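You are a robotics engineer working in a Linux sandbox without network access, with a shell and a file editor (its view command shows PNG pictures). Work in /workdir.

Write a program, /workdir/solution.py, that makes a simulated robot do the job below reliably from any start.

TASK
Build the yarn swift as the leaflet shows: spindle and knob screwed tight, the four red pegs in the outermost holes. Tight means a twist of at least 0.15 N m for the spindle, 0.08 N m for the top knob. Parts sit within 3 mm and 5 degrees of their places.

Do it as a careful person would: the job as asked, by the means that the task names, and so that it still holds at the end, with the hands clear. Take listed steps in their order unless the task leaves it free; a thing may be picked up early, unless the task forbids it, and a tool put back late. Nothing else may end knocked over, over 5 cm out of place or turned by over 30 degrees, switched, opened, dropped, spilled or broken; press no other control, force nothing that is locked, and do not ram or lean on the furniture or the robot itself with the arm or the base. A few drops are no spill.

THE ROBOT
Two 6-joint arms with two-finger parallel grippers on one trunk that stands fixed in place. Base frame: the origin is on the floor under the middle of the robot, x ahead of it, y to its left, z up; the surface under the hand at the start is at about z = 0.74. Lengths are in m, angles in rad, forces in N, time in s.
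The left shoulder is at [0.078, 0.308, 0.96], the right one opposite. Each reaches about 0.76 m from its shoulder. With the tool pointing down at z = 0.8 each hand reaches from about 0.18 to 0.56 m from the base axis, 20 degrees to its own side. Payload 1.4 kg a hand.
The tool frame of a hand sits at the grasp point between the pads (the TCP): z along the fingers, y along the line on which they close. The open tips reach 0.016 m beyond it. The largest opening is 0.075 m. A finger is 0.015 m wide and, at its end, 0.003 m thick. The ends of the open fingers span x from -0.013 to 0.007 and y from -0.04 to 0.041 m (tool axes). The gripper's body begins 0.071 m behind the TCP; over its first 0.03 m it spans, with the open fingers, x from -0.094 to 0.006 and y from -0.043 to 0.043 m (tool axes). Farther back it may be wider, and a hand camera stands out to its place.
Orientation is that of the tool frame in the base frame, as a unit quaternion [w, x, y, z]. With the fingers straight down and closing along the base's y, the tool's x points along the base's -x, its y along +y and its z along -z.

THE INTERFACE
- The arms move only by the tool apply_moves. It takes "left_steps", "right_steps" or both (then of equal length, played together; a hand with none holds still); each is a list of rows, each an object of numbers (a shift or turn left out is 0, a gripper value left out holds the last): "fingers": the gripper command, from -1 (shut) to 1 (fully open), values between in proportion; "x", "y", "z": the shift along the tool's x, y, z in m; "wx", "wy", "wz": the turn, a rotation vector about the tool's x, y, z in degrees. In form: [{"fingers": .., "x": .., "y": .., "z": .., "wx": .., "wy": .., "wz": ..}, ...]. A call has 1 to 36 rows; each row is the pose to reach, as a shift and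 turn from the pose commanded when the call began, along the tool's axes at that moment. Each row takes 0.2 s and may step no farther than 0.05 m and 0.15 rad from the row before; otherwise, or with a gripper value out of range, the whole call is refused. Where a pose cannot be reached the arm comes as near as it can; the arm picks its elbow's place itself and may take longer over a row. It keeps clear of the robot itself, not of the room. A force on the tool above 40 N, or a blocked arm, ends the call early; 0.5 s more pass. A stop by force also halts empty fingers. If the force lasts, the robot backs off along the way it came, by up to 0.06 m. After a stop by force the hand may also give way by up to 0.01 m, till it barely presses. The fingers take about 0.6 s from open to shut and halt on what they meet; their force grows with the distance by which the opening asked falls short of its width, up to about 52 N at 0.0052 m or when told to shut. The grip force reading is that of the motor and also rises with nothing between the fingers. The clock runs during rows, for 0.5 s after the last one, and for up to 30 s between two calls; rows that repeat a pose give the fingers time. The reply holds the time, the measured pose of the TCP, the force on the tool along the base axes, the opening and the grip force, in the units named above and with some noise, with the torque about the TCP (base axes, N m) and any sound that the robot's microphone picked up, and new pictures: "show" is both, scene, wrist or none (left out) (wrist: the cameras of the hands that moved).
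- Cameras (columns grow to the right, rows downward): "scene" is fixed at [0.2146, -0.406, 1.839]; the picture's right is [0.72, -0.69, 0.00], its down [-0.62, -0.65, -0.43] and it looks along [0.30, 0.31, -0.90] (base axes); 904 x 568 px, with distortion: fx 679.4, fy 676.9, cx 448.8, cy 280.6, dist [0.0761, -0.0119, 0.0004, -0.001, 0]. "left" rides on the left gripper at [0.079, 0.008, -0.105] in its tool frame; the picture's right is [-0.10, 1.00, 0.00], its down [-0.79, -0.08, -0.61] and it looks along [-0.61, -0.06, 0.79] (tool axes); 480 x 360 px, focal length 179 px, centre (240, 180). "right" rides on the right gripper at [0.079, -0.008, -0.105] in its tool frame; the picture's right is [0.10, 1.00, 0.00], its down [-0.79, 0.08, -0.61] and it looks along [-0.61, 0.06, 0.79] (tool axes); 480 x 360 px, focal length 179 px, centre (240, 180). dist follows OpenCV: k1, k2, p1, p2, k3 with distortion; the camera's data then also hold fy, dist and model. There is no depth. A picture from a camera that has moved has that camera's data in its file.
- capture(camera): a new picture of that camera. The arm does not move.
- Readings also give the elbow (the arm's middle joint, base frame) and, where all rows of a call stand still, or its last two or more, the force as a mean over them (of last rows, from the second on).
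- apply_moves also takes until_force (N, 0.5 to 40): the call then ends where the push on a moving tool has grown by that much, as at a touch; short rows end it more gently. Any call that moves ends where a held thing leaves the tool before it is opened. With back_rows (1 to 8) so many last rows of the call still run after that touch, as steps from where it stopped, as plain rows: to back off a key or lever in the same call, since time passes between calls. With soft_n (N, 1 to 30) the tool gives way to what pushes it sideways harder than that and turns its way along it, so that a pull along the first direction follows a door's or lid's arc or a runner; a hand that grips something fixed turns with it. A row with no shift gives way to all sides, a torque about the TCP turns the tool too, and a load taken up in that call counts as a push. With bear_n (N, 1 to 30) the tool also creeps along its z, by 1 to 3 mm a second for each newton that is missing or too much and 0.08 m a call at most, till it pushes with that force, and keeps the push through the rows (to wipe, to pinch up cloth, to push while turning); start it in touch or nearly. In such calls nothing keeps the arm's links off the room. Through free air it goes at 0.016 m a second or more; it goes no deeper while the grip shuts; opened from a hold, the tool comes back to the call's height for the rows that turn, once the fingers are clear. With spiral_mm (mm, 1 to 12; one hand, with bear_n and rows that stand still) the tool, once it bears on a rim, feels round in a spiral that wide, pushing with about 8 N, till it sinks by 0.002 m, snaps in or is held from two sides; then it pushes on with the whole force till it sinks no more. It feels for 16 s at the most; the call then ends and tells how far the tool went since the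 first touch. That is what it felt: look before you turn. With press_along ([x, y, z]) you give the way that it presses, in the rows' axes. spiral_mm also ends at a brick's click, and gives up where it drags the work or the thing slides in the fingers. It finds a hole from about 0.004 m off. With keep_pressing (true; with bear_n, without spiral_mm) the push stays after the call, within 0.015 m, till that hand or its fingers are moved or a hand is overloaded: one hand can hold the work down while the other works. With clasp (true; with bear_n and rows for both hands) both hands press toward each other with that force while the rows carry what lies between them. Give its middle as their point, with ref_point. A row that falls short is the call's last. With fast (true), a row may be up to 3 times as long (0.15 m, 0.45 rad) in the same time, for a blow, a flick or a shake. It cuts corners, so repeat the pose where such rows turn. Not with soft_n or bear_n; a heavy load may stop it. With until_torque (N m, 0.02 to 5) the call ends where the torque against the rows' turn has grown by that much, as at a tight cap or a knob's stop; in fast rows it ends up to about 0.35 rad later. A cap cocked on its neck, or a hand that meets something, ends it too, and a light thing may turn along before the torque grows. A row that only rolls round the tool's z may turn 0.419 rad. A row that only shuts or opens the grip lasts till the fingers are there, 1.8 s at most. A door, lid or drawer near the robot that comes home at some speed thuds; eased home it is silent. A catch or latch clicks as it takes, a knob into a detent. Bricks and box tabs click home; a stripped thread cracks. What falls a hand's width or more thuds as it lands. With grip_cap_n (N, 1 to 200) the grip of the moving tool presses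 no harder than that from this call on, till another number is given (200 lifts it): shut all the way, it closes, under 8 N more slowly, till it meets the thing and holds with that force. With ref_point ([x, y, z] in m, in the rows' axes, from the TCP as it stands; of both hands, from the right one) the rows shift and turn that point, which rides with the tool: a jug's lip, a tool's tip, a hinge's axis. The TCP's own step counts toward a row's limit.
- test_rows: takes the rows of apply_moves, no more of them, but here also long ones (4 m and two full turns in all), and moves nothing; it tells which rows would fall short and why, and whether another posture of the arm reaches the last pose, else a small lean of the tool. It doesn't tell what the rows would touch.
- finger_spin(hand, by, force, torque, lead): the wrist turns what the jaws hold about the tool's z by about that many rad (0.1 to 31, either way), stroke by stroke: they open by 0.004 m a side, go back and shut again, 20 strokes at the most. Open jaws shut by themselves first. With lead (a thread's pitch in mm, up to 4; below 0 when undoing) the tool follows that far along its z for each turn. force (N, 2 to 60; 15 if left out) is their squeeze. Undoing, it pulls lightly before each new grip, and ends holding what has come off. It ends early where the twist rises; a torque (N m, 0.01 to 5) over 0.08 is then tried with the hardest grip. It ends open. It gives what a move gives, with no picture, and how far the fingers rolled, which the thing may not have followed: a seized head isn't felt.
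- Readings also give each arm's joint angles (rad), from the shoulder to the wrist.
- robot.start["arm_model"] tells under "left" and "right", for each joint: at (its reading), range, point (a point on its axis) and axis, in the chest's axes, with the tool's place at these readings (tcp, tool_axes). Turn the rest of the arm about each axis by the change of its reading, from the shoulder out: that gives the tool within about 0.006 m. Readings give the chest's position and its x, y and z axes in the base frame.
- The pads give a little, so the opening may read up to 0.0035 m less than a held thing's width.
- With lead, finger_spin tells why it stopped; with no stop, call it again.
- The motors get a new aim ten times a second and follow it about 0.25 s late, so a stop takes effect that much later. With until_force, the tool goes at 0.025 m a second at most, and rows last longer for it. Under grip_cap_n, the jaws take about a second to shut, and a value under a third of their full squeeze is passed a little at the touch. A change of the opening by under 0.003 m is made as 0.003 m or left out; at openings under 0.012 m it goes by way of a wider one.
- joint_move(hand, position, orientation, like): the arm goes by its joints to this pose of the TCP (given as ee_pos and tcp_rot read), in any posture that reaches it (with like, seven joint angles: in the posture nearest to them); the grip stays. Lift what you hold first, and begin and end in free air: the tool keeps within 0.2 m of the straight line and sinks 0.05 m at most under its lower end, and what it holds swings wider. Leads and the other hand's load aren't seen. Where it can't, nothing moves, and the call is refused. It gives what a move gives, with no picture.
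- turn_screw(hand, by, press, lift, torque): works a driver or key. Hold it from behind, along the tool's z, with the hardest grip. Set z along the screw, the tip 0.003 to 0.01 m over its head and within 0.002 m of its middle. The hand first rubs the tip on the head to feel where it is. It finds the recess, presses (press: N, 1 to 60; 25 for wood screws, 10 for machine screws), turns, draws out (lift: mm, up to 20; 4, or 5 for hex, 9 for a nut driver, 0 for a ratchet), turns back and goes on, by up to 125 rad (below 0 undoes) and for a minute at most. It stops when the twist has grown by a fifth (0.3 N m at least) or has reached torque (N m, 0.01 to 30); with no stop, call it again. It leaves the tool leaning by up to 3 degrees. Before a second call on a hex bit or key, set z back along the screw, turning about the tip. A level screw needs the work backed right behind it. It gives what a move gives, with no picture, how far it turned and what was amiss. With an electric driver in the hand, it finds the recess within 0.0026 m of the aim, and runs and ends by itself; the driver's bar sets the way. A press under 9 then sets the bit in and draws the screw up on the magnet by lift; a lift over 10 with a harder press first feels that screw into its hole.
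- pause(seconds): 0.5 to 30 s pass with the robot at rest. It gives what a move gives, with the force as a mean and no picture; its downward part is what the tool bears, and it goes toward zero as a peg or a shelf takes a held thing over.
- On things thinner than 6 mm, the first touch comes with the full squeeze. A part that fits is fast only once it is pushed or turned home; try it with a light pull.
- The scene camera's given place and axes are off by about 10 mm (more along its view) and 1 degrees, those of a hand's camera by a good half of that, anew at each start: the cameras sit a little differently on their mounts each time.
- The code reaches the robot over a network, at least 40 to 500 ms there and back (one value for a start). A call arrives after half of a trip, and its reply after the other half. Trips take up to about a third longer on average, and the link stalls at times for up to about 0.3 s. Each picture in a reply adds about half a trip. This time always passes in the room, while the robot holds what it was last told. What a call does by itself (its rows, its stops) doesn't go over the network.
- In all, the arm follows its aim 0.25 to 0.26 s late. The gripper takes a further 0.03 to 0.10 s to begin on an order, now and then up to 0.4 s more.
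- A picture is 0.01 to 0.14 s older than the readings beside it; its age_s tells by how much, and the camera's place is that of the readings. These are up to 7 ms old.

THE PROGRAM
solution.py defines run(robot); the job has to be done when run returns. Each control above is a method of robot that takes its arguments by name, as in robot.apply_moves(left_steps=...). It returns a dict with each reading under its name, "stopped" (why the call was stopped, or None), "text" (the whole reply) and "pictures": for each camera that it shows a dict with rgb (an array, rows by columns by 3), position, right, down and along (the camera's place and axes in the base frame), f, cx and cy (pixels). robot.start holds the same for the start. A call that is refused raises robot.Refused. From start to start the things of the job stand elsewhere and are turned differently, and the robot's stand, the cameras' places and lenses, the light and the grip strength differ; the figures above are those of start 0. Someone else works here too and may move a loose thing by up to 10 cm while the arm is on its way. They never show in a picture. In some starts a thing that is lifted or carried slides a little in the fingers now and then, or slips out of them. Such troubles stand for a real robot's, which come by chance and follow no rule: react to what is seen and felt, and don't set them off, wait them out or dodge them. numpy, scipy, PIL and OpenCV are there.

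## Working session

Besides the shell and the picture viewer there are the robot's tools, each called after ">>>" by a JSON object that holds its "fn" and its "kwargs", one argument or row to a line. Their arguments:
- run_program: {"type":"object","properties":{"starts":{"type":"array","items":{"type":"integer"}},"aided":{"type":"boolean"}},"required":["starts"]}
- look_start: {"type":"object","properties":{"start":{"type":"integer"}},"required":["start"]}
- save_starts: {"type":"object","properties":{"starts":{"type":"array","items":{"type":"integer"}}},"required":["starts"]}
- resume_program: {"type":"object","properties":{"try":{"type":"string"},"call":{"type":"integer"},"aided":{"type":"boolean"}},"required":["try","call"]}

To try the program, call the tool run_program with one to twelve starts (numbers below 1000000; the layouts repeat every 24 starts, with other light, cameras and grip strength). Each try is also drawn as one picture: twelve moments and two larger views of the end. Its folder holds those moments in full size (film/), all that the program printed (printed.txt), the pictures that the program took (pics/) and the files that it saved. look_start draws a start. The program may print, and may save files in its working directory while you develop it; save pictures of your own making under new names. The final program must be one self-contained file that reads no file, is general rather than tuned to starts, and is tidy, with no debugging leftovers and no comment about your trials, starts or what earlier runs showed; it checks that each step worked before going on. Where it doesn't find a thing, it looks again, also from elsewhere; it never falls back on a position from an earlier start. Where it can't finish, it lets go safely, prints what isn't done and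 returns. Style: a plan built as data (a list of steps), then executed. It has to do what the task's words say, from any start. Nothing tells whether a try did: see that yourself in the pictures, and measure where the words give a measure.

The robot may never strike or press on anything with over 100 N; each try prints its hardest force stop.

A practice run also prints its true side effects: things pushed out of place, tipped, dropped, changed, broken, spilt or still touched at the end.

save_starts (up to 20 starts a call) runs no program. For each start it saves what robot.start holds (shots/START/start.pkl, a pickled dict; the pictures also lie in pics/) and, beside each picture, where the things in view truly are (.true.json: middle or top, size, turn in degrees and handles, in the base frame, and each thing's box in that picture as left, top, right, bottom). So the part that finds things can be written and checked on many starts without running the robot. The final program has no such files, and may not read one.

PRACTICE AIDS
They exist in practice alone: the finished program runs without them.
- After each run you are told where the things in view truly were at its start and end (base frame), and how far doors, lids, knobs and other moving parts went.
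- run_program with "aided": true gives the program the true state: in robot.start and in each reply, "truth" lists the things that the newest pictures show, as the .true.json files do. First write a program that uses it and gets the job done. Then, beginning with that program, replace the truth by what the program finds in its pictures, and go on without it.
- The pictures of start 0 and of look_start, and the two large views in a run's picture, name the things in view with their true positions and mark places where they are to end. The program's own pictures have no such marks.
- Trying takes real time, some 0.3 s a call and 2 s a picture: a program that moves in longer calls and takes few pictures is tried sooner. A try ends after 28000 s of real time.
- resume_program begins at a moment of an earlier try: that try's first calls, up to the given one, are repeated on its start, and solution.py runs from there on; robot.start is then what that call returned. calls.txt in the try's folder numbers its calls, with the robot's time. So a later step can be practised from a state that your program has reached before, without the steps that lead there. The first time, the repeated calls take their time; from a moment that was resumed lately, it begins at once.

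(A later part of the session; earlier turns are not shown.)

```bash
cd /workdir && ls && cat build.sh && wc -l src/*.py dev/*.py && cat src/a_geometry.py src/b_shapes.py
```

```text
build.sh
dev
pics
runs
shots
solution.py
src
start0
tmp
#!/bin/bash
cd /workdir; cat src/[a-z]_*.py > dev/swift.py
   156 src/a_geometry.py
   215 src/b_shapes.py
   512 src/c_vision.py
   138 src/d_hands.py
   139 src/e_planning.py
   130 src/f_bench.py
   109 src/g_skills.py
    63 dev/base.py
    85 dev/eye.py
    99 dev/fit0.py
    46 dev/geo.py
    76 dev/harness.py
    38 dev/resid.py
    17 dev/show.py
  1399 dev/swift.py
    12 dev/truth.py
    13 dev/viz.py
  3247 total
"""Builds the yarn swift of the leaflet with two arms, guided by the cameras on the hands.

One Kalman filter holds the poses of all parts and the errors of the arms and their cameras. It is
corrected by matching the edges of simple solids to each picture. The steps in PLAN use it to grasp,
carry, fit and screw the parts, and each step checks its result before the next one begins.
"""
from contextlib import suppress
from dataclasses import dataclass
from functools import cached_property
from itertools import product

import cv2
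import numpy as np
from scipy.spatial.transform import Rotation

MM = 1e-3
DEG = np.pi / 180
UP = np.array([0.0, 0.0, 1.0])


class Trouble(Exception):
    """A step did not work out."""


# ---------------------------------------------------------------------------------------------
# Frames
# ---------------------------------------------------------------------------------------------

def rx(angle):
    c, s = np.cos(angle), np.sin(angle)
    return np.array([[1, 0, 0], [0, c, -s], [0, s, c]])


def ry(angle):
    c, s = np.cos(angle), np.sin(angle)
    return np.array([[c, 0, s], [0, 1, 0], [-s, 0, c]])


def rz(angle):
    c, s = np.cos(angle), np.sin(angle)
    return np.array([[c, -s, 0], [s, c, 0], [0, 0, 1]])


def frame(position=(0, 0, 0), rotation=np.eye(3)):
    pose = np.eye(4)
    pose[:3, :3], pose[:3, 3] = rotation, position
    return pose


def flat(x=0.0, y=0.0, z=0.0, yaw=0.0):
    return frame((x, y, z), rz(yaw))


def inv(pose):
    return frame(-pose[:3, 3] @ pose[:3, :3], pose[:3, :3].T)


def apply(pose, points):
    return np.asarray(points) @ pose[:3, :3].T + pose[:3, 3]


def nudge(step):
    """The pose that a shift and a rotation vector stand for."""
    return frame(step[:3], cv2.Rodrigues(np.array(step[3:], float))[0])


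def twist(pose):
    """The shift and the rotation vector of a pose."""
    return np.r_[pose[:3, 3], Rotation.from_matrix(pose[:3, :3]).as_rotvec()]


def adjoint(pose):
    """Takes a small twist in a frame's own axes to the axes of its parent."""
    result = np.zeros((6, 6))
    result[:3, :3] = result[3:, 3:] = pose[:3, :3]
    result[:3, 3:] = np.cross(pose[:3, 3], pose[:3, :3].T).T
    return result


def unit(vectors):
    return vectors / np.maximum(np.linalg.norm(vectors, axis=-1, keepdims=True), 1e-12)


def wrap(angle, period=2 * np.pi):
    return (angle + period / 2) % period - period / 2


def yaw_of(pose):
    return np.arctan2(pose[1, 0], pose[0, 0])


def tilt_of(pose):
    return np.arccos(np.clip(pose[2, 2], -1, 1))


def spread(x, y, z, about_x, about_y, about_z):
    """Standard deviations of a pose, given in mm and degrees."""
    return np.array([x * MM, y * MM, z * MM, about_x * DEG, about_y * DEG, about_z * DEG])


# ---------------------------------------------------------------------------------------------
# Arm kinematics
# ---------------------------------------------------------------------------------------------

SIDES = {"left": 1, "right": -1}
DOWN = np.diag([-1.0, 1.0, -1.0])
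LOWEST = np.array([-2.5, -1.53, 0.5, -1.53, -1.5, -2.05])
HIGHEST = np.array([2.5, 2.05, 3.05, 1.535, 1.5, 2.05])
UPPER_ARM, FOREARM, ELBOW_BEND = 0.264, np.hypot(0.245, 0.06), np.arctan2(0.06, 0.245)
LINKS = np.array([[0, 0, 0], [0.02, 0, 0], [0, 0, UPPER_ARM], [0.245, 0, 0.06], [0, 0, -0.074], [0, 0, 0]])
WRIST_TO_TOOL = np.array([-0.044, 0, -0.1663])


def shoulder(side):
    return np.array([0.06, 0.3 * SIDES[side], 0.96])


def pointing(yaw, lean):
    """The tool's axes with the fingers down, tilted by lean toward the heading yaw."""
    return rz(yaw) @ ry(-lean) @ DOWN


def forward(side, angles):
    """The tool's pose and, as columns, the twist that each joint gives it."""
    point, axes, screws = shoulder(side), np.eye(3), np.zeros((6, 6))
    turns = angles - np.array([0, 0, 1, 1, 0, 0]) * np.pi / 2
    for joint, about in enumerate((2, 1, 1, 1, 0, 2)):
        point = point + axes @ LINKS[joint]
        screws[:3, joint], screws[3:, joint] = point, axes[:, about]
        axes = axes @ (rx, ry, rz)[about](turns[joint])
    screws[:3] = np.cross(screws[:3].T, screws[3:].T).T
    return frame(point + axes @ WRIST_TO_TOOL, axes @ DOWN), screws


def backward(side, poses):
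    """The joint angles for one tool pose or an array of them; a straight elbow where out of reach."""
    axes = poses[..., :3, :3] @ DOWN
    x, y, z = np.moveaxis(poses[..., :3, 3] - axes @ WRIST_TO_TOOL - shoulder(side), -1, 0)
    heading = np.arctan2(y, x)
    c, s = np.cos(heading)[..., None], np.sin(heading)[..., None]
    ahead, across = c * axes[..., 0, :] + s * axes[..., 1, :], c * axes[..., 1, :] - s * axes[..., 0, :]
    pitch = np.arctan2(ahead[..., 2], axes[..., 2, 2])
    out = np.hypot(x, y) - LINKS[1, 0] - LINKS[4, 2] * np.sin(pitch)
    up = z - LINKS[4, 2] * np.cos(pitch)
    bend = np.arccos(np.clip((out ** 2 + up ** 2 - UPPER_ARM ** 2 - FOREARM ** 2) / (2 * UPPER_ARM * FOREARM), -1, 1))
    lift = np.arctan2(out, up) - np.arctan2(FOREARM * np.sin(bend), UPPER_ARM + FOREARM * np.cos(bend))
    elbow = bend + ELBOW_BEND
    return np.stack([heading, lift, elbow, pitch + np.pi - lift - elbow,
                     -np.arcsin(across[..., 2]), np.arctan2(across[..., 0], across[..., 1])], -1)


def slack(angles):
    """How far the joint nearest to its limit is from it. A nearly straight elbow soon runs out of way."""
    return np.minimum((angles - LOWEST) * [1, 1, 0.2, 1, 1, 1], HIGHEST - angles).min(-1)


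# ---------------------------------------------------------------------------------------------
# Shapes
# ---------------------------------------------------------------------------------------------

UNKNOWN, FELT, TABLE, PINE, WALNUT, RED, WHITE, BRASS, BLACK, STEEL, HOLE, GRIPPER = range(12)
# Brightness, warmth and greenness of each material against the felt, on a logarithmic scale.
COLOURS = np.array([[0, 0, 0], [0, 0, 0], [0.2, 0.13, 0.45], [0.45, 0.65, 0.18], [-0.1, 0.7, -0.05],
                    [-0.1, 1.05, -0.8], [0.85, 0.2, 0.05], [0.2, 1.25, 0.9], [-0.6, 0.1, 0],
                    [0, 0.1, 0], [-2, 0, 0], [-2, 0.05, 0]])
OUTER_HOLE, HOLE_PITCH = 0.19, 0.035


class Shape:
    """The convex solids and the sharp edges of a thing, given in mm in its own frame."""

    def __init__(self):
        self.lofts, self.cones, self.holes, self.lines, self.solids = [], [], [], [], []

    def line(self, *corners):
        for start, end in zip(corners, corners[1:]):
            self.lines.append(self.dotted(np.array(start) * MM, np.array(end) * MM))
        return self

    @staticmethod
    def dotted(start, end):
        count = max(1, int(np.linalg.norm(end - start) / MM))
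        step = (end - start) / count
        return start + np.outer(np.arange(count) + 0.5, step), np.tile(step, (count, 1))

    def circle(self, x, z, radius):
        count = 4 * max(8, int(1.5 * radius))
        for quarter in np.split((np.arange(count) + 0.5) * 2 * np.pi / count, 4):
            c, s = radius * np.cos(quarter), radius * np.sin(quarter)
            self.lines.append((np.c_[x + c, s, z + 0 * c] * MM, np.c_[-s, c, 0 * c] * 2 * np.pi / count * MM))
        return self

    def loft(self, low, high, material):
        """The solid between two level rectangles, each given as (x0, x1, y0, y1, z)."""
        low, high = np.array(low) * MM, np.array(high) * MM
        signs = np.array([-1, 1, -1, 1])
        slopes = (high[:4] - low[:4]) / (high[4] - low[4])
        normals = np.vstack([signs[:, None] * np.c_[[1, 1, 0, 0], [0, 0, 1, 1], -slopes], -UP, UP])
        limits = np.r_[signs * (low[:4] - slopes * low[4]), -low[4], high[4]]
        self.lofts.append((normals, limits, material))
        self.solids.append(np.array([point for x0, x1, y0, y1, z in np.linspace(low, high, 4)
                                     for point in product(np.linspace(x0, x1, 2 + int((x1 - x0) / 0.02)),
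                                                          np.linspace(y0, y1, 2 + int((y1 - y0) / 0.02)), [z])]))
        return self

    def box(self, x, y, z, material):
        return self.loft((*x, *y, z[0]), (*x, *y, z[1]), material)

    def outline(self, corners, y):
        """The edges of a prism with these (x, z) corners."""
        for (x0, z0), (x1, z1) in zip(corners, corners[1:] + corners[:1]):
            self.line((x1, y[0], z1), (x0, y[0], z0), (x0, y[1], z0), (x1, y[1], z1))
        return self

    def block(self, x, y, z, material):
        return self.box(x, y, z, material).outline([(x[0], z[0]), (x[1], z[0]), (x[1], z[1]), (x[0], z[1])], y)

    def lathe(self, profile, material):
        """A round solid about z with these (radius, z) corners."""
        for (r0, z0), (r1, z1) in zip(profile, profile[1:]):
            if z1 > z0:
                self.cones.append((np.array([z0, z1, r0, r1]) * MM, material))
                self.solids.append(np.array([(r * np.cos(angle), r * np.sin(angle), z) for r, z in ((r0, z0), (r1, z1))
                                             for angle in np.arange(0, 360, 30) * DEG]) * MM)
        for radius, z in profile:
            self.circle(0, z, radius)
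        return self

    def hole(self, x, z, radius):
        self.holes.append(np.array([x, z, radius]) * MM)
        return self.circle(x, z, radius)

    @cached_property
    def cloud(self):
        return np.vstack(self.solids)

    @cached_property
    def corners(self):
        return np.array(list(product(*zip(self.cloud.min(0) - MM, self.cloud.max(0) + MM))))

    def edges(self, eye):
        """Points on the edges as seen from eye, their steps along the edge and the edge's number."""
        lines = list(self.lines)
        for (z0, z1, r0, r1), _ in self.cones:
            sine = (r0 + (r1 - r0) * (eye[2] - z0) / (z1 - z0)) / max(np.hypot(eye[0], eye[1]), 1e-9)
            if abs(sine) < 1:
                for angle in np.arctan2(eye[1], eye[0]) + np.array([1, -1]) * np.arccos(sine):
                    out = np.array([np.cos(angle), np.sin(angle), 0])
                    lines.append(self.dotted(r0 * out + z0 * UP, r1 * out + z1 * UP))
        points, steps = zip(*lines)
        return np.vstack(points), np.vstack(steps), np.repeat(np.arange(len(lines)), [len(p) for p in points])

    def cast(self, eye, rays):
        """The depth, material and normal of the first surface on each ray from eye."""
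        depth, material, normal = np.full(len(rays), np.inf), np.zeros(len(rays), int), np.zeros(rays.shape)

        def record(reached, hit, stuff):
            hit &= (reached > 0) & (reached < depth)
            depth[hit], material[hit] = reached[hit], stuff
            return hit

        with np.errstate(all="ignore"):
            for normals, limits, stuff in self.lofts:
                rate = normals @ rays.T
                crossing = (limits - normals @ eye)[:, None] / rate
                entries = np.where(rate < 0, crossing, -np.inf)
                entry = entries.max(0)
                hit = record(entry, entry <= np.where(rate >= 0, crossing, np.inf).min(0), stuff)
                normal[hit] = unit(normals)[entries[:, hit].argmax(0)]
            for (z0, z1, r0, r1), stuff in self.cones:
                slope = (r1 - r0) / (z1 - z0)
                level = r0 + slope * (eye[2] - z0)
                a = rays[:, 0] ** 2 + rays[:, 1] ** 2 - (slope * rays[:, 2]) ** 2
                b = rays[:, :2] @ eye[:2] - level * slope * rays[:, 2]
                entry = (-b - np.sqrt(b * b - a * (eye[:2] @ eye[:2] - level ** 2))) / a
                hit = record(entry, abs(eye[2] + entry * rays[:, 2] - (z0 + z1) / 2) <= (z1 - z0) / 2, stuff)
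                outward = unit(eye[:2] + entry[hit, None] * rays[hit, :2])
                normal[hit] = unit(np.c_[outward, np.full(len(outward), -slope)])
                for z, radius, facing in ((z0, r0, -1), (z1, r1, 1)):
                    if (eye[2] - z) * facing > 0:
                        entry = (z - eye[2]) / rays[:, 2]
                        off = np.hypot(eye[0] + entry * rays[:, 0], eye[1] + entry * rays[:, 1])
                        normal[record(entry, off <= radius, stuff)] = facing * UP
            spots = eye + depth[:, None] * rays
            for x, z, radius in self.holes:
                material[(abs(spots[:, 2] - z) < 1e-5) & (np.hypot(spots[:, 0] - x, spots[:, 1]) < radius)] = HOLE
        return depth, material, normal


def lapped_bar(length, width, height, material, notch_up):
    """A bar along x with a half-lap notch that takes another of its kind."""
    end, notch, half, y = length / 2, width / 2 + 0.5, height / 2, (-width / 2, width / 2)
    whole, cut = (0, height) if notch_up else (height, 0)
    shape = Shape().box((-end, -notch), y, (0, height), material).box((notch, end), y, (0, height), material)
    shape.box((-notch, notch), y, sorted((whole, half)), material)
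    return shape.outline([(-end, whole), (end, whole), (end, cut), (notch, cut), (notch, half),
                          (-notch, half), (-notch, cut), (-end, cut)], y)


def long_arm(notch_up):
    shape = lapped_bar(420, 28.2, 18, PINE, notch_up).hole(0, 9 if notch_up else 18, 5.7)
    for x in (OUTER_HOLE - HOLE_PITCH * np.arange(3)) / MM:
        shape.hole(x, 18, 5).hole(-x, 18, 5)
    return shape


def finger(sign):
    """A finger in the tool's axes, with its gripping face at y = 0."""
    sections = [(-65, -94, 25), (-48.5, -70, 23.4), (-14, -27, 8.75), (1.5, -18.2, 5.2), (16, -5.3, 2.9)]
    rectangles = [(back, 6, *sorted((0, sign * thick)), z) for z, back, thick in sections]
    shape = Shape()
    for low, high in zip(rectangles, rectangles[1:]):
        shape.loft(low, high, GRIPPER)
    shape.line(*[(6, sign * thick, z) for z, _, thick in sections[1:]])
    return shape.line(*[(back, 0, z) for z, back, _ in sections[2:]])


FINGERS = {sign: finger(sign) for sign in (1, -1)}
PALM = Shape().box((-94, 7), (-45, 45), (-102, -56), GRIPPER).box((-80, -8), (-36, 36), (-200, -102), GRIPPER)
CAMERA = Shape().box((-16, 16), (-16, 16), (-32, -1), GRIPPER)
BOARD_X, BOARD_Y, BOARD_THICKNESS = 0.18, 0.37, 0.008
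BOARD = Shape().block((-180, 180), (-370, 370), (-8, 0), FELT)
TABLE_TOP = Shape().box((-215, 400), (-520, 620), (-30, -8), TABLE)
# The holders that are fixed to the board, with their places on it.
HOLDERS = {
    "peg block": (flat(0.095, 0.2975), Shape().block((-55, 55), (-47.5, 47.5), (0, 14), PINE)),
    "spindle holder": (flat(0.13, 0.19), Shape().lathe([(20, 0), (20, 11)], PINE)),
    "washer pin": (flat(-0.125, -0.27), Shape().lathe([(7, 0), (7, 9), (3.5, 9), (3.5, 17)], STEEL)),
}
PEG_SEATS = [HOLDERS["peg block"][0] @ flat(x * MM, y * MM) for x in (-35, 35) for y in (-27.5, 27.5)]
# The room that is left to the leaflet behind the board and to the cloths beside it.
KEEP_OUT = Shape().box((-170, 120), (385, 650), (-8, 50), UNKNOWN)
for rise in range(0, 260, 30):
    KEEP_OUT.box((200 + rise / 2, 450), (-600, -35), (-8, rise + 15), UNKNOWN)


@dataclass(frozen=True)
class Kind:
    """A sort of thing. Lengths are in mm, heights count from its underside."""
    shape: Shape
    material: int
    length: float           # its outline from above ...
    width: float
    level: float            # ... at the height where that shows best
    girth: float            # how wide it is between the fingers
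    tips: float             # the height of the fingertips when they hold it
    waist: float            # the height of the middle of the grip
    weight: float = 0       # in N
    offsets: tuple = (0,)   # how far along it from its middle the grip may lie

    @property
    def round(self):
        return self.length == self.width


FOOT = dict(material=WALNUT, length=240, width=40, level=14, girth=40, tips=3, waist=11, weight=1.3, offsets=(-55, -38, 38, 55))
ARM = dict(material=PINE, length=420, width=28, level=13, girth=28, tips=2.5, waist=10, weight=1.1, offsets=(-50, -32, 32, 50))
KINDS = {
    "studded foot": Kind(lapped_bar(240, 40, 20, WALNUT, True).lathe([(3, 10), (3, 31)], STEEL), **FOOT),
    "cross foot": Kind(lapped_bar(240, 40, 20, WALNUT, False).hole(0, 20, 3.6), **FOOT),
    "lower arm": Kind(long_arm(True), **ARM),
    "upper arm": Kind(long_arm(False), **ARM),
    "collar": Kind(Shape().lathe([(22, 0), (22, 40)], WALNUT).hole(0, 40, 5.4), WALNUT, 44, 44, 22, 44, 10, 24, 0.4),
    "ring": Kind(Shape().lathe([(17, 0), (17, 8)], WHITE).hole(0, 8, 5.4), WHITE, 34, 34, 8, 34, 1, 5),
    "washer": Kind(Shape().lathe([(13.4, 0), (13.4, 3)], BRASS).hole(0, 3, 5.4), BRASS, 27, 27, 2, 27, -2, 1.5),
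    "knob": Kind(Shape().lathe([(15, 0), (15, 11), (13.8, 15), (9, 18), (1, 19)], BLACK), BLACK, 30, 30, 9, 30, 2, 8),
    "spindle": Kind(Shape().lathe([(10, 0), (10, 19.7), (4.9, 25.5), (4.9, 70), (2.8, 70), (2.8, 80)], STEEL),
                    STEEL, 20, 20, 20, 10, 34, 50, 0.8),
    "peg": Kind(Shape().lathe([(4.5, 0), (4.5, 20), (6.8, 20), (5.8, 81), (7.6, 87), (7.3, 92), (4.5, 95.5)], RED),
                RED, 15, 15, 90, 13, 54, 70),
}
```

```bash
cd /workdir && cat src/c_vision.py
```

```text
# ---------------------------------------------------------------------------------------------
# Pictures
# ---------------------------------------------------------------------------------------------

RANDOM = np.random.default_rng(0)


def colour(rgb):
    """Brightness, warmth and greenness, on the scale of COLOURS."""
    red, green, blue = np.moveaxis(np.log(np.maximum(rgb, 0) + 8), -1, 0)
    return np.stack([(red + green + blue) / 3, red - blue, 1.2 * (2 * green - red - blue)], -1)


def ramp(values, low, high):
    return np.clip((values - low) / (high - low), 0, 1)


def lookup(image, pixels, method=cv2.INTER_LINEAR):
    pixels = pixels.astype(np.float32)
    return cv2.remap(image, pixels[..., 0], pixels[..., 1], method, borderMode=cv2.BORDER_REPLICATE)


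class Picture:
    def __init__(self, data):
        self.rgb = data["rgb"].astype(np.float32)
        self.light = self.rgb ** 2 / 255
        self.focal = data["f"]
        self.centre = np.array([data["cx"], data["cy"]]) - 0.5
        self.size = np.array(self.rgb.shape[1::-1])

    def project(self, points):
        return points[..., :2] / np.maximum(points[..., 2:], 1e-6) * self.focal + self.centre

    def rays(self, pixels):
        return np.c_[(pixels - self.centre) / self.focal, np.ones(len(pixels))]

    def holds(self, pixels, border=5):
        return ((pixels > border) & (pixels < self.size - 1 - border)).all(-1)

    @cached_property
    def colours(self):
        """The colour of each pixel, with the tint of the grey things taken out."""
        colours = colour(cv2.GaussianBlur(self.rgb, (0, 0), 1.0))
        tint = np.array([-0.07, 0.02])
        for _ in range(3):
            tint = np.median(colours[(abs(colours[..., 1:] - tint) < [0.3, 0.2]).all(-1)][:, 1:], 0)
        return (colours - np.r_[0, tint]).astype(np.float32)

    def likeness(self, material):
        """How much each pixel looks like the material, and whether it tells at all."""
        bright, warm, green = np.moveaxis(self.colours, -1, 0)
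        wood, tells = ramp(warm, 0.25, 0.45), np.ones_like(warm)
        if material == TABLE:
            return ramp(green, 0.12, 0.3) * (1 - wood), 1 - wood
        if material == BRASS:
            return ramp(warm, 0.4, 0.7) * ramp(green, 0.25, 0.45), tells
        if material == WHITE:
            return bright / 0.8, 1 - wood
        if material == BLACK:
            return np.minimum(warm, 0.1) * 2 - bright / 0.8, 1 - wood
        return wood * ramp(green, 0.6, 0.4), tells


@dataclass
class Edges:
    """Points on the predicted edges in a picture, and the real edges found across each."""
    owner: np.ndarray
    along: np.ndarray       # the point's x in the frame of its owner
    pixels: np.ndarray
    normals: np.ndarray
    slopes: np.ndarray      # how far each state of the filter shifts the point, in pixels
    noise: np.ndarray
    weight: np.ndarray
    places: np.ndarray      # half-pixel steps across the edge, refined at the real edges
    strength: np.ndarray

    def __len__(self):
        return len(self.owner)

    def __getitem__(self, chosen):
        return Edges(*(values[chosen] for values in vars(self).values()))

    def nearest(self, shift, blur):
        """The place of the best real edge near each shifted point, and how well it fits."""
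        fit = self.strength * np.exp(-0.5 * ((self.places - shift[:, None]) / blur) ** 2)
        best = np.arange(len(self)), fit.argmax(1)
        return self.places[best], fit[best]

    def confirmed(self, step):
        return self.nearest(self.slopes @ step, 0.4 + self.noise[:, None])[1] > 0.35

    def search(self, cov, start):
        """The likely change of the state that lays most points on real edges, and their number."""
        root = np.linalg.cholesky(cov + 1e-14 * np.eye(len(cov)))
        effect = self.slopes @ root
        basis = root @ np.linalg.eigh(effect.T @ effect)[1][:, -7:]
        effect, shift = self.slopes @ basis, self.slopes @ start
        span = self.places.shape[1]
        steps = (np.arange(span) - span // 2) / 2
        rows = np.arange(len(self)) * (span + 2)
        best, mean, scatter = np.zeros(7), np.zeros(7), 1.5 * np.eye(7)
        first = np.clip(np.sqrt((effect ** 2).sum(1).mean()) / 2, 0.6, 4)
        for blur in np.geomspace(first, 0.6, int(3 + 2.5 * first)):
            kernel = np.exp(-0.5 * ((steps[:, None] - steps) / blur) ** 2)
            table = np.pad(np.minimum(self.strength @ kernel, 1), ((0, 0), (1, 1))).ravel()
            trials = np.vstack([0 * best, best, RANDOM.multivariate_normal(mean, scatter, 250)])
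            columns = np.clip(2 * (shift + trials @ effect.T) + span // 2 + 1.5, 0, span + 1).astype(int)
            scores = table[rows + columns].sum(1) - 0.5 * (trials ** 2).sum(1)
            elite = trials[np.argsort(-scores)[:25]]
            scatter = 0.25 * scatter + 0.75 * (elite - mean).T @ (elite - mean) / len(elite)
            best, mean = elite[0], elite.mean(0)
        step, _ = self.solve(cov, -start, start + basis @ best)
        return step, self.nearest(self.slopes @ step, 0.25 + self.noise[:, None])[1].sum()

    def solve(self, cov, gone, step):
        """A robust Kalman update from step on, for a state that lies by gone off its prior mean."""
        for blur in (1.0, 0.7, 0.5, 0.4):
            places, fit = self.nearest(self.slopes @ step, blur + self.noise[:, None])
            weighted = self.slopes.T * (self.weight * fit)
            after = np.linalg.solve(np.eye(len(cov)) + cov @ weighted @ self.slopes, cov)
            step = after @ (weighted @ (places + self.slopes @ gone)) - gone
        return step, (after + after.T) / 2


def scan(picture, pixels, normals, materials, sides, reach):
    """Looks across predicted edges for real ones with the right change of colour."""
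    steps = np.arange(-2 * reach - 5, 2 * reach + 6) / 2
    grid = pixels[:, None] + steps[:, None] * normals[:, None]
    along = (normals[:, ::-1] * [1, -1])[:, None]
    light = sum(lookup(picture.light, grid + k * along, cv2.INTER_CUBIC) for k in (-1, 0, 1)) / 3
    pairs = (light[:, 1:] + light[:, :-1]) / 2
    rise = np.linalg.norm(pairs[:, 5:-2] - pairs[:, 2:-5], axis=2)
    before, here, after = rise[:, :-2], rise[:, 1:-1], rise[:, 2:]
    places = steps[5:-5] + np.clip((before - after) / np.minimum(before - 2 * here + after, -1e-6), -1, 1) / 4
    shades = colour(np.sqrt(255 * np.maximum(pairs, 0)))
    change = shades[:, 9:] - shades[:, :-9]
    expected = COLOURS[materials[1]] - COLOURS[materials[0]]
    expected[:, 0] -= sides[1] * 1.0 - sides[0]
    hue = (expected[:, 1:] ** 2).sum(1, keepdims=True)
    by_hue = ramp((change[..., 1:] * expected[:, None, 1:]).sum(2) / np.maximum(hue, 1e-6), 0.15, 0.4)
    by_shade = ramp(change[..., 0] * np.sign(expected[:, :1]), 0.08, 0.3)
    by_any = ramp(np.linalg.norm(change, axis=2), 0.15, 0.5)
    loose = np.isin(materials, (UNKNOWN, STEEL)).any(0)
    plain = np.isin(materials, (HOLE, GRIPPER, WHITE)).any(0) | (hue[:, 0] < 0.1)
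    strength = np.select([(loose | plain & (abs(expected[:, 0]) < 0.35))[:, None], plain[:, None]],
                         [by_any, by_shade], by_hue)
    strongest = cv2.dilate(here, np.ones((1, 9)))
    return places, strength * ((here >= before) & (here > after)) * ramp(here / (strongest + 1e-6), 0.4, 0.9)


# ---------------------------------------------------------------------------------------------
# The estimate of the world
# ---------------------------------------------------------------------------------------------

class Node:
    """A frame with a pose in its parent. Its error, a twist in its own axes, is part of the filter."""

    def __init__(self, name, parent, pose, shape=None, kind=None):
        self.name, self.parent, self.pose, self.kind = name, parent, pose, kind
        self.shape = kind.shape if kind else shape
        self.states = None
        self.stray = None       # how it may get displaced unnoticed, as a covariance
        self.known = True

    def world(self):
        return self.parent.world() @ self.pose if self.parent else self.pose

    def under(self, node):
        return self is node or self.parent is not None and self.parent.under(node)

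    def motions(self):
        return adjoint(self.world())

    def correct(self, step):
        self.pose = self.pose @ nudge(step)


class Tool(Node):
    """A tool frame at the end of joints whose readings are off by a lasting and a passing error."""
    OFFSETS = np.array([0.012, 0.01, 0.01, 0.04, 0.035, 0.035])
    WOBBLE = np.array([0.004, 0.003, 0.003, 0.005, 0.004, 0.004])

    def __init__(self, side, parent, angles):
        super().__init__(side, parent, None, PALM)
        self.angles, self.errors = angles, np.zeros(12)
        self.errors[3] = 0.05
        self.correct(0)

    def offsets(self):
        return self.errors[:6] + self.errors[6:]

    def motions(self):
        return np.tile(adjoint(self.parent.world()) @ self.screws, 2)

    def correct(self, step):
        self.errors = self.errors + step
        self.pose, self.screws = forward(self.name, self.angles + self.offsets())


class Sighting:
    """The edge points of a thing that a picture should show, and those of them that it does."""

    def __init__(self, along=(), hits=(), strayed=False):
        self.along, self.hits, self.strayed = np.array(along), np.array(hits), strayed
        self.count = len(hits)
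        self.share = self.hits.mean() if self.count else 0.0
        self.score = self.count * (2 * self.share - 1)

    def within(self, distance):
        """The same for the points that are no farther than this along the thing from its middle."""
        near = abs(self.along) < distance
        return Sighting(self.along[near], self.hits[near])


class World:
    """Where everything is, in the frame of the work board: the origin lies in the middle of its top."""

    def __init__(self):
        self.nodes, self.cov = [], np.zeros((0, 0))
        self.board = self.add(Node("board", None, np.eye(4), BOARD))
        self.table = self.add(Node("table", self.board, np.eye(4), TABLE_TOP))
        self.holders = [self.add(Node(name, self.board, *holder)) for name, holder in HOLDERS.items()]
        self.trunk = self.add(Node("trunk", None, flat(-0.43, -0.06, -0.748)), spread(60, 100, 3, 0.1, 0.1, 2.5))

    def add(self, node, sigmas=None):
        self.nodes.append(node)
        if sigmas is not None:
            node.states = slice(len(self.cov), len(self.cov) + len(sigmas))
            self.cov = np.pad(self.cov, (0, len(sigmas)))
            self.loosen(node, sigmas)
        return node

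    def bodies(self):
        return [node for node in self.nodes if node.shape and node.known]

    def memory(self):
        return self.cov.copy(), [dict(vars(node)) for node in self.nodes]

    def recall(self, memory):
        self.cov = memory[0].copy()
        for node, state in zip(self.nodes, memory[1]):
            vars(node).update(state)

    def jacobian(self, node):
        """The twist of a node for each state of the filter."""
        result = np.zeros((6, len(self.cov)))
        while node:
            if node.states:
                result[:, node.states] = node.motions()
            node = node.parent
        return result

    def correct(self, step):
        for node in self.nodes:
            if node.states:
                node.correct(step[node.states])

    def widened(self, cov, node, extra):
        cov = cov.copy()
        cov[node.states, node.states] += extra
        return cov

    def loosen(self, node, sigmas):
        self.cov = self.widened(self.cov, node, np.diag(sigmas ** 2))

    def reset(self, node, parent, pose, sigmas):
        """Forgets what was known of a node and puts it somewhere anew."""
        node.parent, node.pose, node.known = parent, pose, True
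        self.cov[node.states] = self.cov[:, node.states] = 0
        self.loosen(node, sigmas)

    def reparent(self, node, parent):
        """Lets a node move with another parent from now on."""
        change = np.eye(len(self.cov))
        change[node.states] = adjoint(inv(node.world())) @ (self.jacobian(node) - self.jacobian(parent))
        self.cov = change @ self.cov @ change.T
        node.parent, node.pose = parent, inv(parent.world()) @ node.world()

    def relative(self, node, other, axes):
        """The twist of node against other, in the frame axes, for each state of the filter."""
        return adjoint(inv(axes)) @ (self.jacobian(node) - self.jacobian(other))

    def inform(self, slopes, misses, sigmas):
        """A Kalman update with something that is known apart from the pictures."""
        gain = np.linalg.solve(slopes @ self.cov @ slopes.T + np.diag(np.square(sigmas)), slopes @ self.cov).T
        self.correct(gain @ misses)
        self.cov = self.cov - gain @ slopes @ self.cov

    def move(self, tool, angles):
        """Takes new joint readings; the passing errors change the more, the farther the arm went."""
        passing = slice(tool.states.start + 6, tool.states.stop)
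        kept = np.exp(-abs(angles - tool.angles).max() / 0.25)
        self.cov[passing] *= kept
        self.cov[:, passing] *= kept
        self.cov[passing, passing] += np.diag(tool.WOBBLE ** 2 * (1.2 - kept ** 2))
        tool.angles = angles
        tool.correct(np.r_[np.zeros(6), (kept - 1) * tool.errors[6:]])

    def cast(self, view, rays, bodies):
        """What the rays of a camera at view meet first: depth, material, normal and the node's number."""
        depth, material = np.full(len(rays), np.inf), np.zeros(len(rays), int)
        normal, owner = np.zeros(rays.shape), np.full(len(rays), -1)
        for node in bodies:
            pose = node.world()
            seen = inv(view) @ pose
            corners = apply(seen, node.shape.corners)
            bounds = corners[:, :2] / np.maximum(corners[:, 2:], 1e-4)
            near = np.flatnonzero(((rays[:, :2] >= bounds.min(0)) & (rays[:, :2] <= bounds.max(0))).all(1))
            if len(near) and corners[:, 2].max() > 0:
                found = node.shape.cast(inv(seen)[:3, 3], rays[near] @ seen[:3, :3])
                first = found[0] < depth[near]
                hit = near[first]
                depth[hit], material[hit], owner[hit] = found[0][first], found[1][first], self.nodes.index(node)
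                normal[hit] = found[2][first] @ pose[:3, :3].T
        return depth, material, normal, owner

    def outlines(self, picture, view, nodes):
        """Evenly spaced points on the edges of the nodes that fall into the picture."""
        rows = [np.zeros((0, 8))]
        for node in nodes:
            seen = inv(view) @ node.world()
            own, steps, lines = node.shape.edges(inv(seen)[:3, 3])
            points = apply(seen, own)
            pixels = picture.project(points)
            steps = picture.project(points + steps @ seen[:3, :3].T) - pixels
            spacing = 6 if node is self.board else 1.5 if node.shape.corners.max() < 0.1 else 3
            passed = np.cumsum(np.minimum(np.linalg.norm(steps, axis=1) / spacing, 1)).astype(int)
            kept = (np.diff(passed, prepend=0) > 0) & picture.holds(pixels) & (points[:, 2] > 0.02)
            number = self.nodes.index(node)
            rows.append(np.c_[points, unit(steps[:, ::-1]) * [-1, 1], own[:, 0], 0 * lines + number,
                              lines + 1000 * number][kept])
        rows = np.vstack(rows)
        return rows[:, :3], rows[:, 3:5], rows[:, 5], rows[:, 6].astype(int), rows[:, 7].astype(int)

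    def edges(self, picture, camera, nodes, reach=10):
        """The edges of the nodes that the camera should see, matched with the picture."""
        view = camera.world()
        points, normals, along, owner, lines = self.outlines(picture, view, nodes)
        pixels = picture.project(points)
        rays = picture.rays(np.vstack([pixels + k * normals for k in (-2.6, -0.5, 0, 0.5, 2.6)]))
        depth, material, facing, met = (values.reshape(5, len(points), *values.shape[1:])
                                        for values in self.cast(view, rays, self.bodies()))
        own, side = met == owner, facing[..., 2] < 0.6
        alike = (material[:, None] == material) & ((facing[:, None] * facing).sum(-1) > 0.5 * np.isfinite(depth) - 0.01)
        crowded = ~(alike[0, 1] & alike[3, 4])
        border = material[1] != material[3]
        fringe = border & (own[[1, 3]] & side[[1, 3]] & own[[0, 4]] & ~side[[0, 4]]).any(0)
        grounded = border & (own[[0, 4]] & side[[0, 4]] & (depth[[4, 0]] < depth[2] + 0.008)).any(0)
        outline = (own | (depth > points[:, 2] - 0.005)).all(0) & (material[0] != material[4]) & ~fringe
        crease = own.all(0) & ~border & ~crowded
        kept = (depth[2] > points[:, 2] - MM) & own[[1, 3]].any(0) & ~alike[1, 3] & (outline | crease)
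        if not kept.any():
            return Edges(owner[kept], along[kept], *np.zeros((2, 0, 2)), np.zeros((0, len(self.cov))),
                         *np.zeros((2, 0)), *np.zeros((2, 0, 1)))
        noise = np.where(crowded | grounded | (material == STEEL).any(0), 0.55, 0.25)[kept]
        points, pixels, normals, along, owner, lines = (
            values[kept] for values in (points, pixels, normals, along, owner, lines))
        material, sides = material[[0, 4]][:, kept], side[[0, 4]][:, kept]
        noise[owner == self.nodes.index(self.board)] = 0.6
        _, line, counts = np.unique(lines, return_inverse=True, return_counts=True)
        pull = np.c_[normals, -(normals * points[:, :2]).sum(1) / points[:, 2]] * picture.focal / points[:, 2:]
        pull, slopes = np.c_[pull, np.cross(points, pull)], np.zeros((len(points), len(self.cov)))
        for number in np.unique(owner):
            slopes[owner == number] = pull[owner == number] @ self.relative(self.nodes[number], camera, view)
        return Edges(owner, along, pixels, normals, slopes, noise, 1 / (noise ** 2 * (1 + 0.12 * counts[line])),
                     *scan(picture, pixels, normals, material, sides, reach))

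    def locate(self, picture, camera, nodes):
        """Brings the camera's pose near enough to the truth that single edges can be told apart."""
        def agreement():
            edges = self.edges(picture, camera, nodes)
            return edges.confirmed(edges.search(self.cov, np.zeros(len(self.cov)))[0]).mean() if len(edges) > 60 else 1

        before, memory = agreement(), self.memory()
        for doubt in (0.004, 0.012, 0.03) if before < 0.7 else ():
            self.loosen(camera.parent, np.repeat([0, doubt], 6))
            self.adjust(picture, camera, nodes, self.cov, (30, 12))
            if agreement() > max(before + 0.15, 0.65):
                return
            self.recall(memory)

    def observe(self, picture, camera, focus=()):
        """Corrects the estimate with a picture, and tells how well each part in it was seen."""
        nodes = [self.board, *self.holders] + [node for node in self.bodies() if node.kind]
        self.locate(picture, camera, [node for node in nodes if node.under(self.board)])
        edges = self.edges(picture, camera, nodes)
        prior, strayed = self.cov, set()
        step = still = np.zeros(len(prior))

        def members(node):
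            inner = [other for other in focus if other.under(node) and other is not node]
            return np.isin(edges.owner, [number for number, other in enumerate(self.nodes)
                                         if other.under(node) and not any(map(other.under, inner))])

        used = members(self.board)
        if used.any():
            step, _ = edges[used].search(prior, step)
        step, cov = edges[used].solve(prior, still, step)
        for node in list(focus) + [node for node in nodes if node.stray is not None and node not in focus]:
            chosen = members(node)
            part = edges[chosen]
            if len(part) < 10 or node not in focus and (len(part) < 30 or part.confirmed(step).mean() > 0.6):
                continue
            step, score = part.search(cov, step)
            if node.stray is not None:
                wider, better = part.search(self.widened(cov, node, node.stray), step)
                if better > score + 3 + 0.1 * len(part) and part.confirmed(wider).mean() > 0.5:
                    prior, step = self.widened(prior, node, node.stray), wider
                    strayed.add(node)
            used |= chosen
            step, cov = edges[used].solve(prior, still, step)
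        self.correct(step)
        if len(edges) and abs(edges.slopes @ step).max() > 1:
            edges = self.edges(picture, camera, nodes, reach=3)
            step, cov = edges.solve(prior, step, still)
            self.correct(step)
        self.cov = cov
        confirmed = edges.confirmed(step) if len(edges) else edges.noise
        shown = {node: edges.owner == self.nodes.index(node) for node in nodes}
        return {node: Sighting(edges.along[own], confirmed[own], node in strayed) for node, own in shown.items()}

    def adjust(self, picture, camera, nodes, cov, reaches):
        """Fits the edges of some nodes alone, from afar; returns the covariance after it."""
        gone = step = np.zeros(len(cov))
        for reach in reaches:
            edges = self.edges(picture, camera, nodes, reach)
            if len(edges) < 10:
                return cov, Sighting()
            step = edges.search(cov * (reach / reaches[0]) ** 2, 0 * step)[0] if reach > 3 else 0 * step
            step, after = edges.solve(cov, gone, step)
            self.correct(step)
            gone = gone + step
        return after, Sighting(edges.along, edges.confirmed(step))

    def register(self, picture, camera):
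        """Lays the board's outline on the border between the felt and the table, from any first guess."""
        view = camera.world()
        pixels = RANDOM.uniform(0, picture.size - 1, (4000, 2))
        green, tells = (lookup(image, pixels[None])[0] for image in picture.likeness(TABLE))
        rays = picture.rays(pixels)
        free = np.isinf(self.cast(view, rays, [node for node in self.bodies() if not node.under(self.board)])[0])
        kept = free & (tells > 0.9) & (rays @ view[2, :3] < -0.45)
        rays, green = rays[kept], green[kept]
        slopes = self.relative(camera, self.board, view)
        prior = slopes @ self.cov @ slopes.T
        mean, scatter = np.zeros(6), prior
        for soft in np.geomspace(0.02, 0.002, 16):
            trials = RANDOM.multivariate_normal(mean, scatter, 300)
            eyes = apply(view, trials[:, :3])[:, :, None]
            aims = view[:3, :3] @ Rotation.from_rotvec(trials[:, 3:]).as_matrix() @ rays.T
            spots = eyes - aims * eyes[:, 2:] / np.minimum(aims[:, 2:], -0.05)
            beyond = np.maximum(abs(spots[:, 0]) - BOARD_X, abs(spots[:, 1]) - BOARD_Y)
            inside = ramp(beyond, soft, -soft)
            scores = (inside * (0.5 - 2 * green) - (1 - inside) * (1 - green) * ramp(beyond, 0.04, 0.025)).sum(1)
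            elite = trials[np.argsort((trials @ np.linalg.inv(prior) * trials).sum(1) - scores)[:30]]
            scatter = 0.3 * scatter + 0.7 * (elite - mean).T @ (elite - mean) / len(elite)
            mean = elite.mean(0)
        self.inform(slopes, mean, spread(5, 5, 5, 0.8, 0.8, 0.8))
        self.cov, seen = self.adjust(picture, camera, [self.board], self.cov, (8, 3))
        return seen

    def lying(self, x, y, yaw=0.0):
        """The pose of a thing that rests at this place on the board, or on the table beside it."""
        beside = abs(x) > BOARD_X or abs(y) > BOARD_Y
        return flat(x, y, -BOARD_THICKNESS * beside, yaw)

    def candidates(self, picture, camera, node):
        """Places on the board where a patch of the node's colour and size shows, the best first."""
        kind = node.kind
        cell = max(3, kind.length / 70) * MM
        xs, ys = np.arange(-0.215, 0.28, cell), np.arange(-0.56, 0.5, cell)
        grid = np.stack(np.meshgrid(xs, ys, [kind.level * MM], indexing="ij"), -1)[:, :, 0]
        pixels = picture.project(apply(inv(camera.world()), grid))
        shown = picture.holds(pixels, 1)
        others = [other for other in self.bodies() if other not in (node, self.board, self.table)]
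        shown[shown] = np.isinf(self.cast(camera.world(), picture.rays(pixels[shown]), others)[0])
        like, tells = (lookup(image, pixels) for image in picture.likeness(kind.material))
        tells = tells * shown
        half = int((kind.length / 2 + 18) * MM / cell)
        u, v = np.mgrid[-half:half + 1, -half:half + 1] * cell / MM

        def mean(weights):
            kernel = (weights / weights.sum()).astype(np.float32)
            total, seen = (cv2.filter2D(image, -1, kernel, borderType=cv2.BORDER_CONSTANT) for image in (like * tells, tells))
            return total / np.maximum(seen, 0.01), seen

        best, turn = np.zeros(shown.shape), np.zeros(shown.shape)
        for yaw in [0] if kind.round else np.arange(0, np.pi, 16 / kind.length):
            along, across = u * np.cos(yaw) + v * np.sin(yaw), v * np.cos(yaw) - u * np.sin(yaw)
            if kind.round:
                beyond, weight = np.hypot(u, v) - kind.width / 2, 1.0
                sectors = [np.cos(np.arctan2(v, u) - angle) > 0.7 for angle in np.arange(0, 360, 60) * DEG]
            else:
                beyond = np.maximum(abs(along) - kind.length / 2, abs(across) - kind.width / 2)
                weight, sectors = 1.0 + 4 * (abs(along) > kind.length / 2 - 15), [True]
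            inner, seen = mean(weight * (beyond < -1))
            outer = np.sort([mean(weight * sector * (beyond > 3) * (beyond < 14))[0] for sector in sectors], 0)
            score = (inner - outer[len(outer) // 2:].mean(0)) * ramp(seen, 0.4, 0.75)
            turn[score > best], best = yaw, np.maximum(best, score)
        peaks = np.argwhere((best > 0.15) & (best == cv2.dilate(best, np.ones((11, 11)))))
        peaks = sorted(map(tuple, peaks), key=lambda peak: -best[peak])[:6]
        return [self.lying(*grid[peak][:2], turn[peak]) for peak in peaks]

    def try_at(self, picture, camera, node, parent, pose, sigmas, shape=None):
        """Fits one node near a pose without changing the estimate; returns the fitted pose and its sighting."""
        memory = self.memory()
        node.parent, node.pose, node.known, node.shape = parent, pose, True, shape or node.shape
        _, seen = self.adjust(picture, camera, [node], self.widened(0 * self.cov, node, np.diag(sigmas ** 2)), (10, 5, 3))
        pose = node.pose
        self.recall(memory)
        return pose, seen
```

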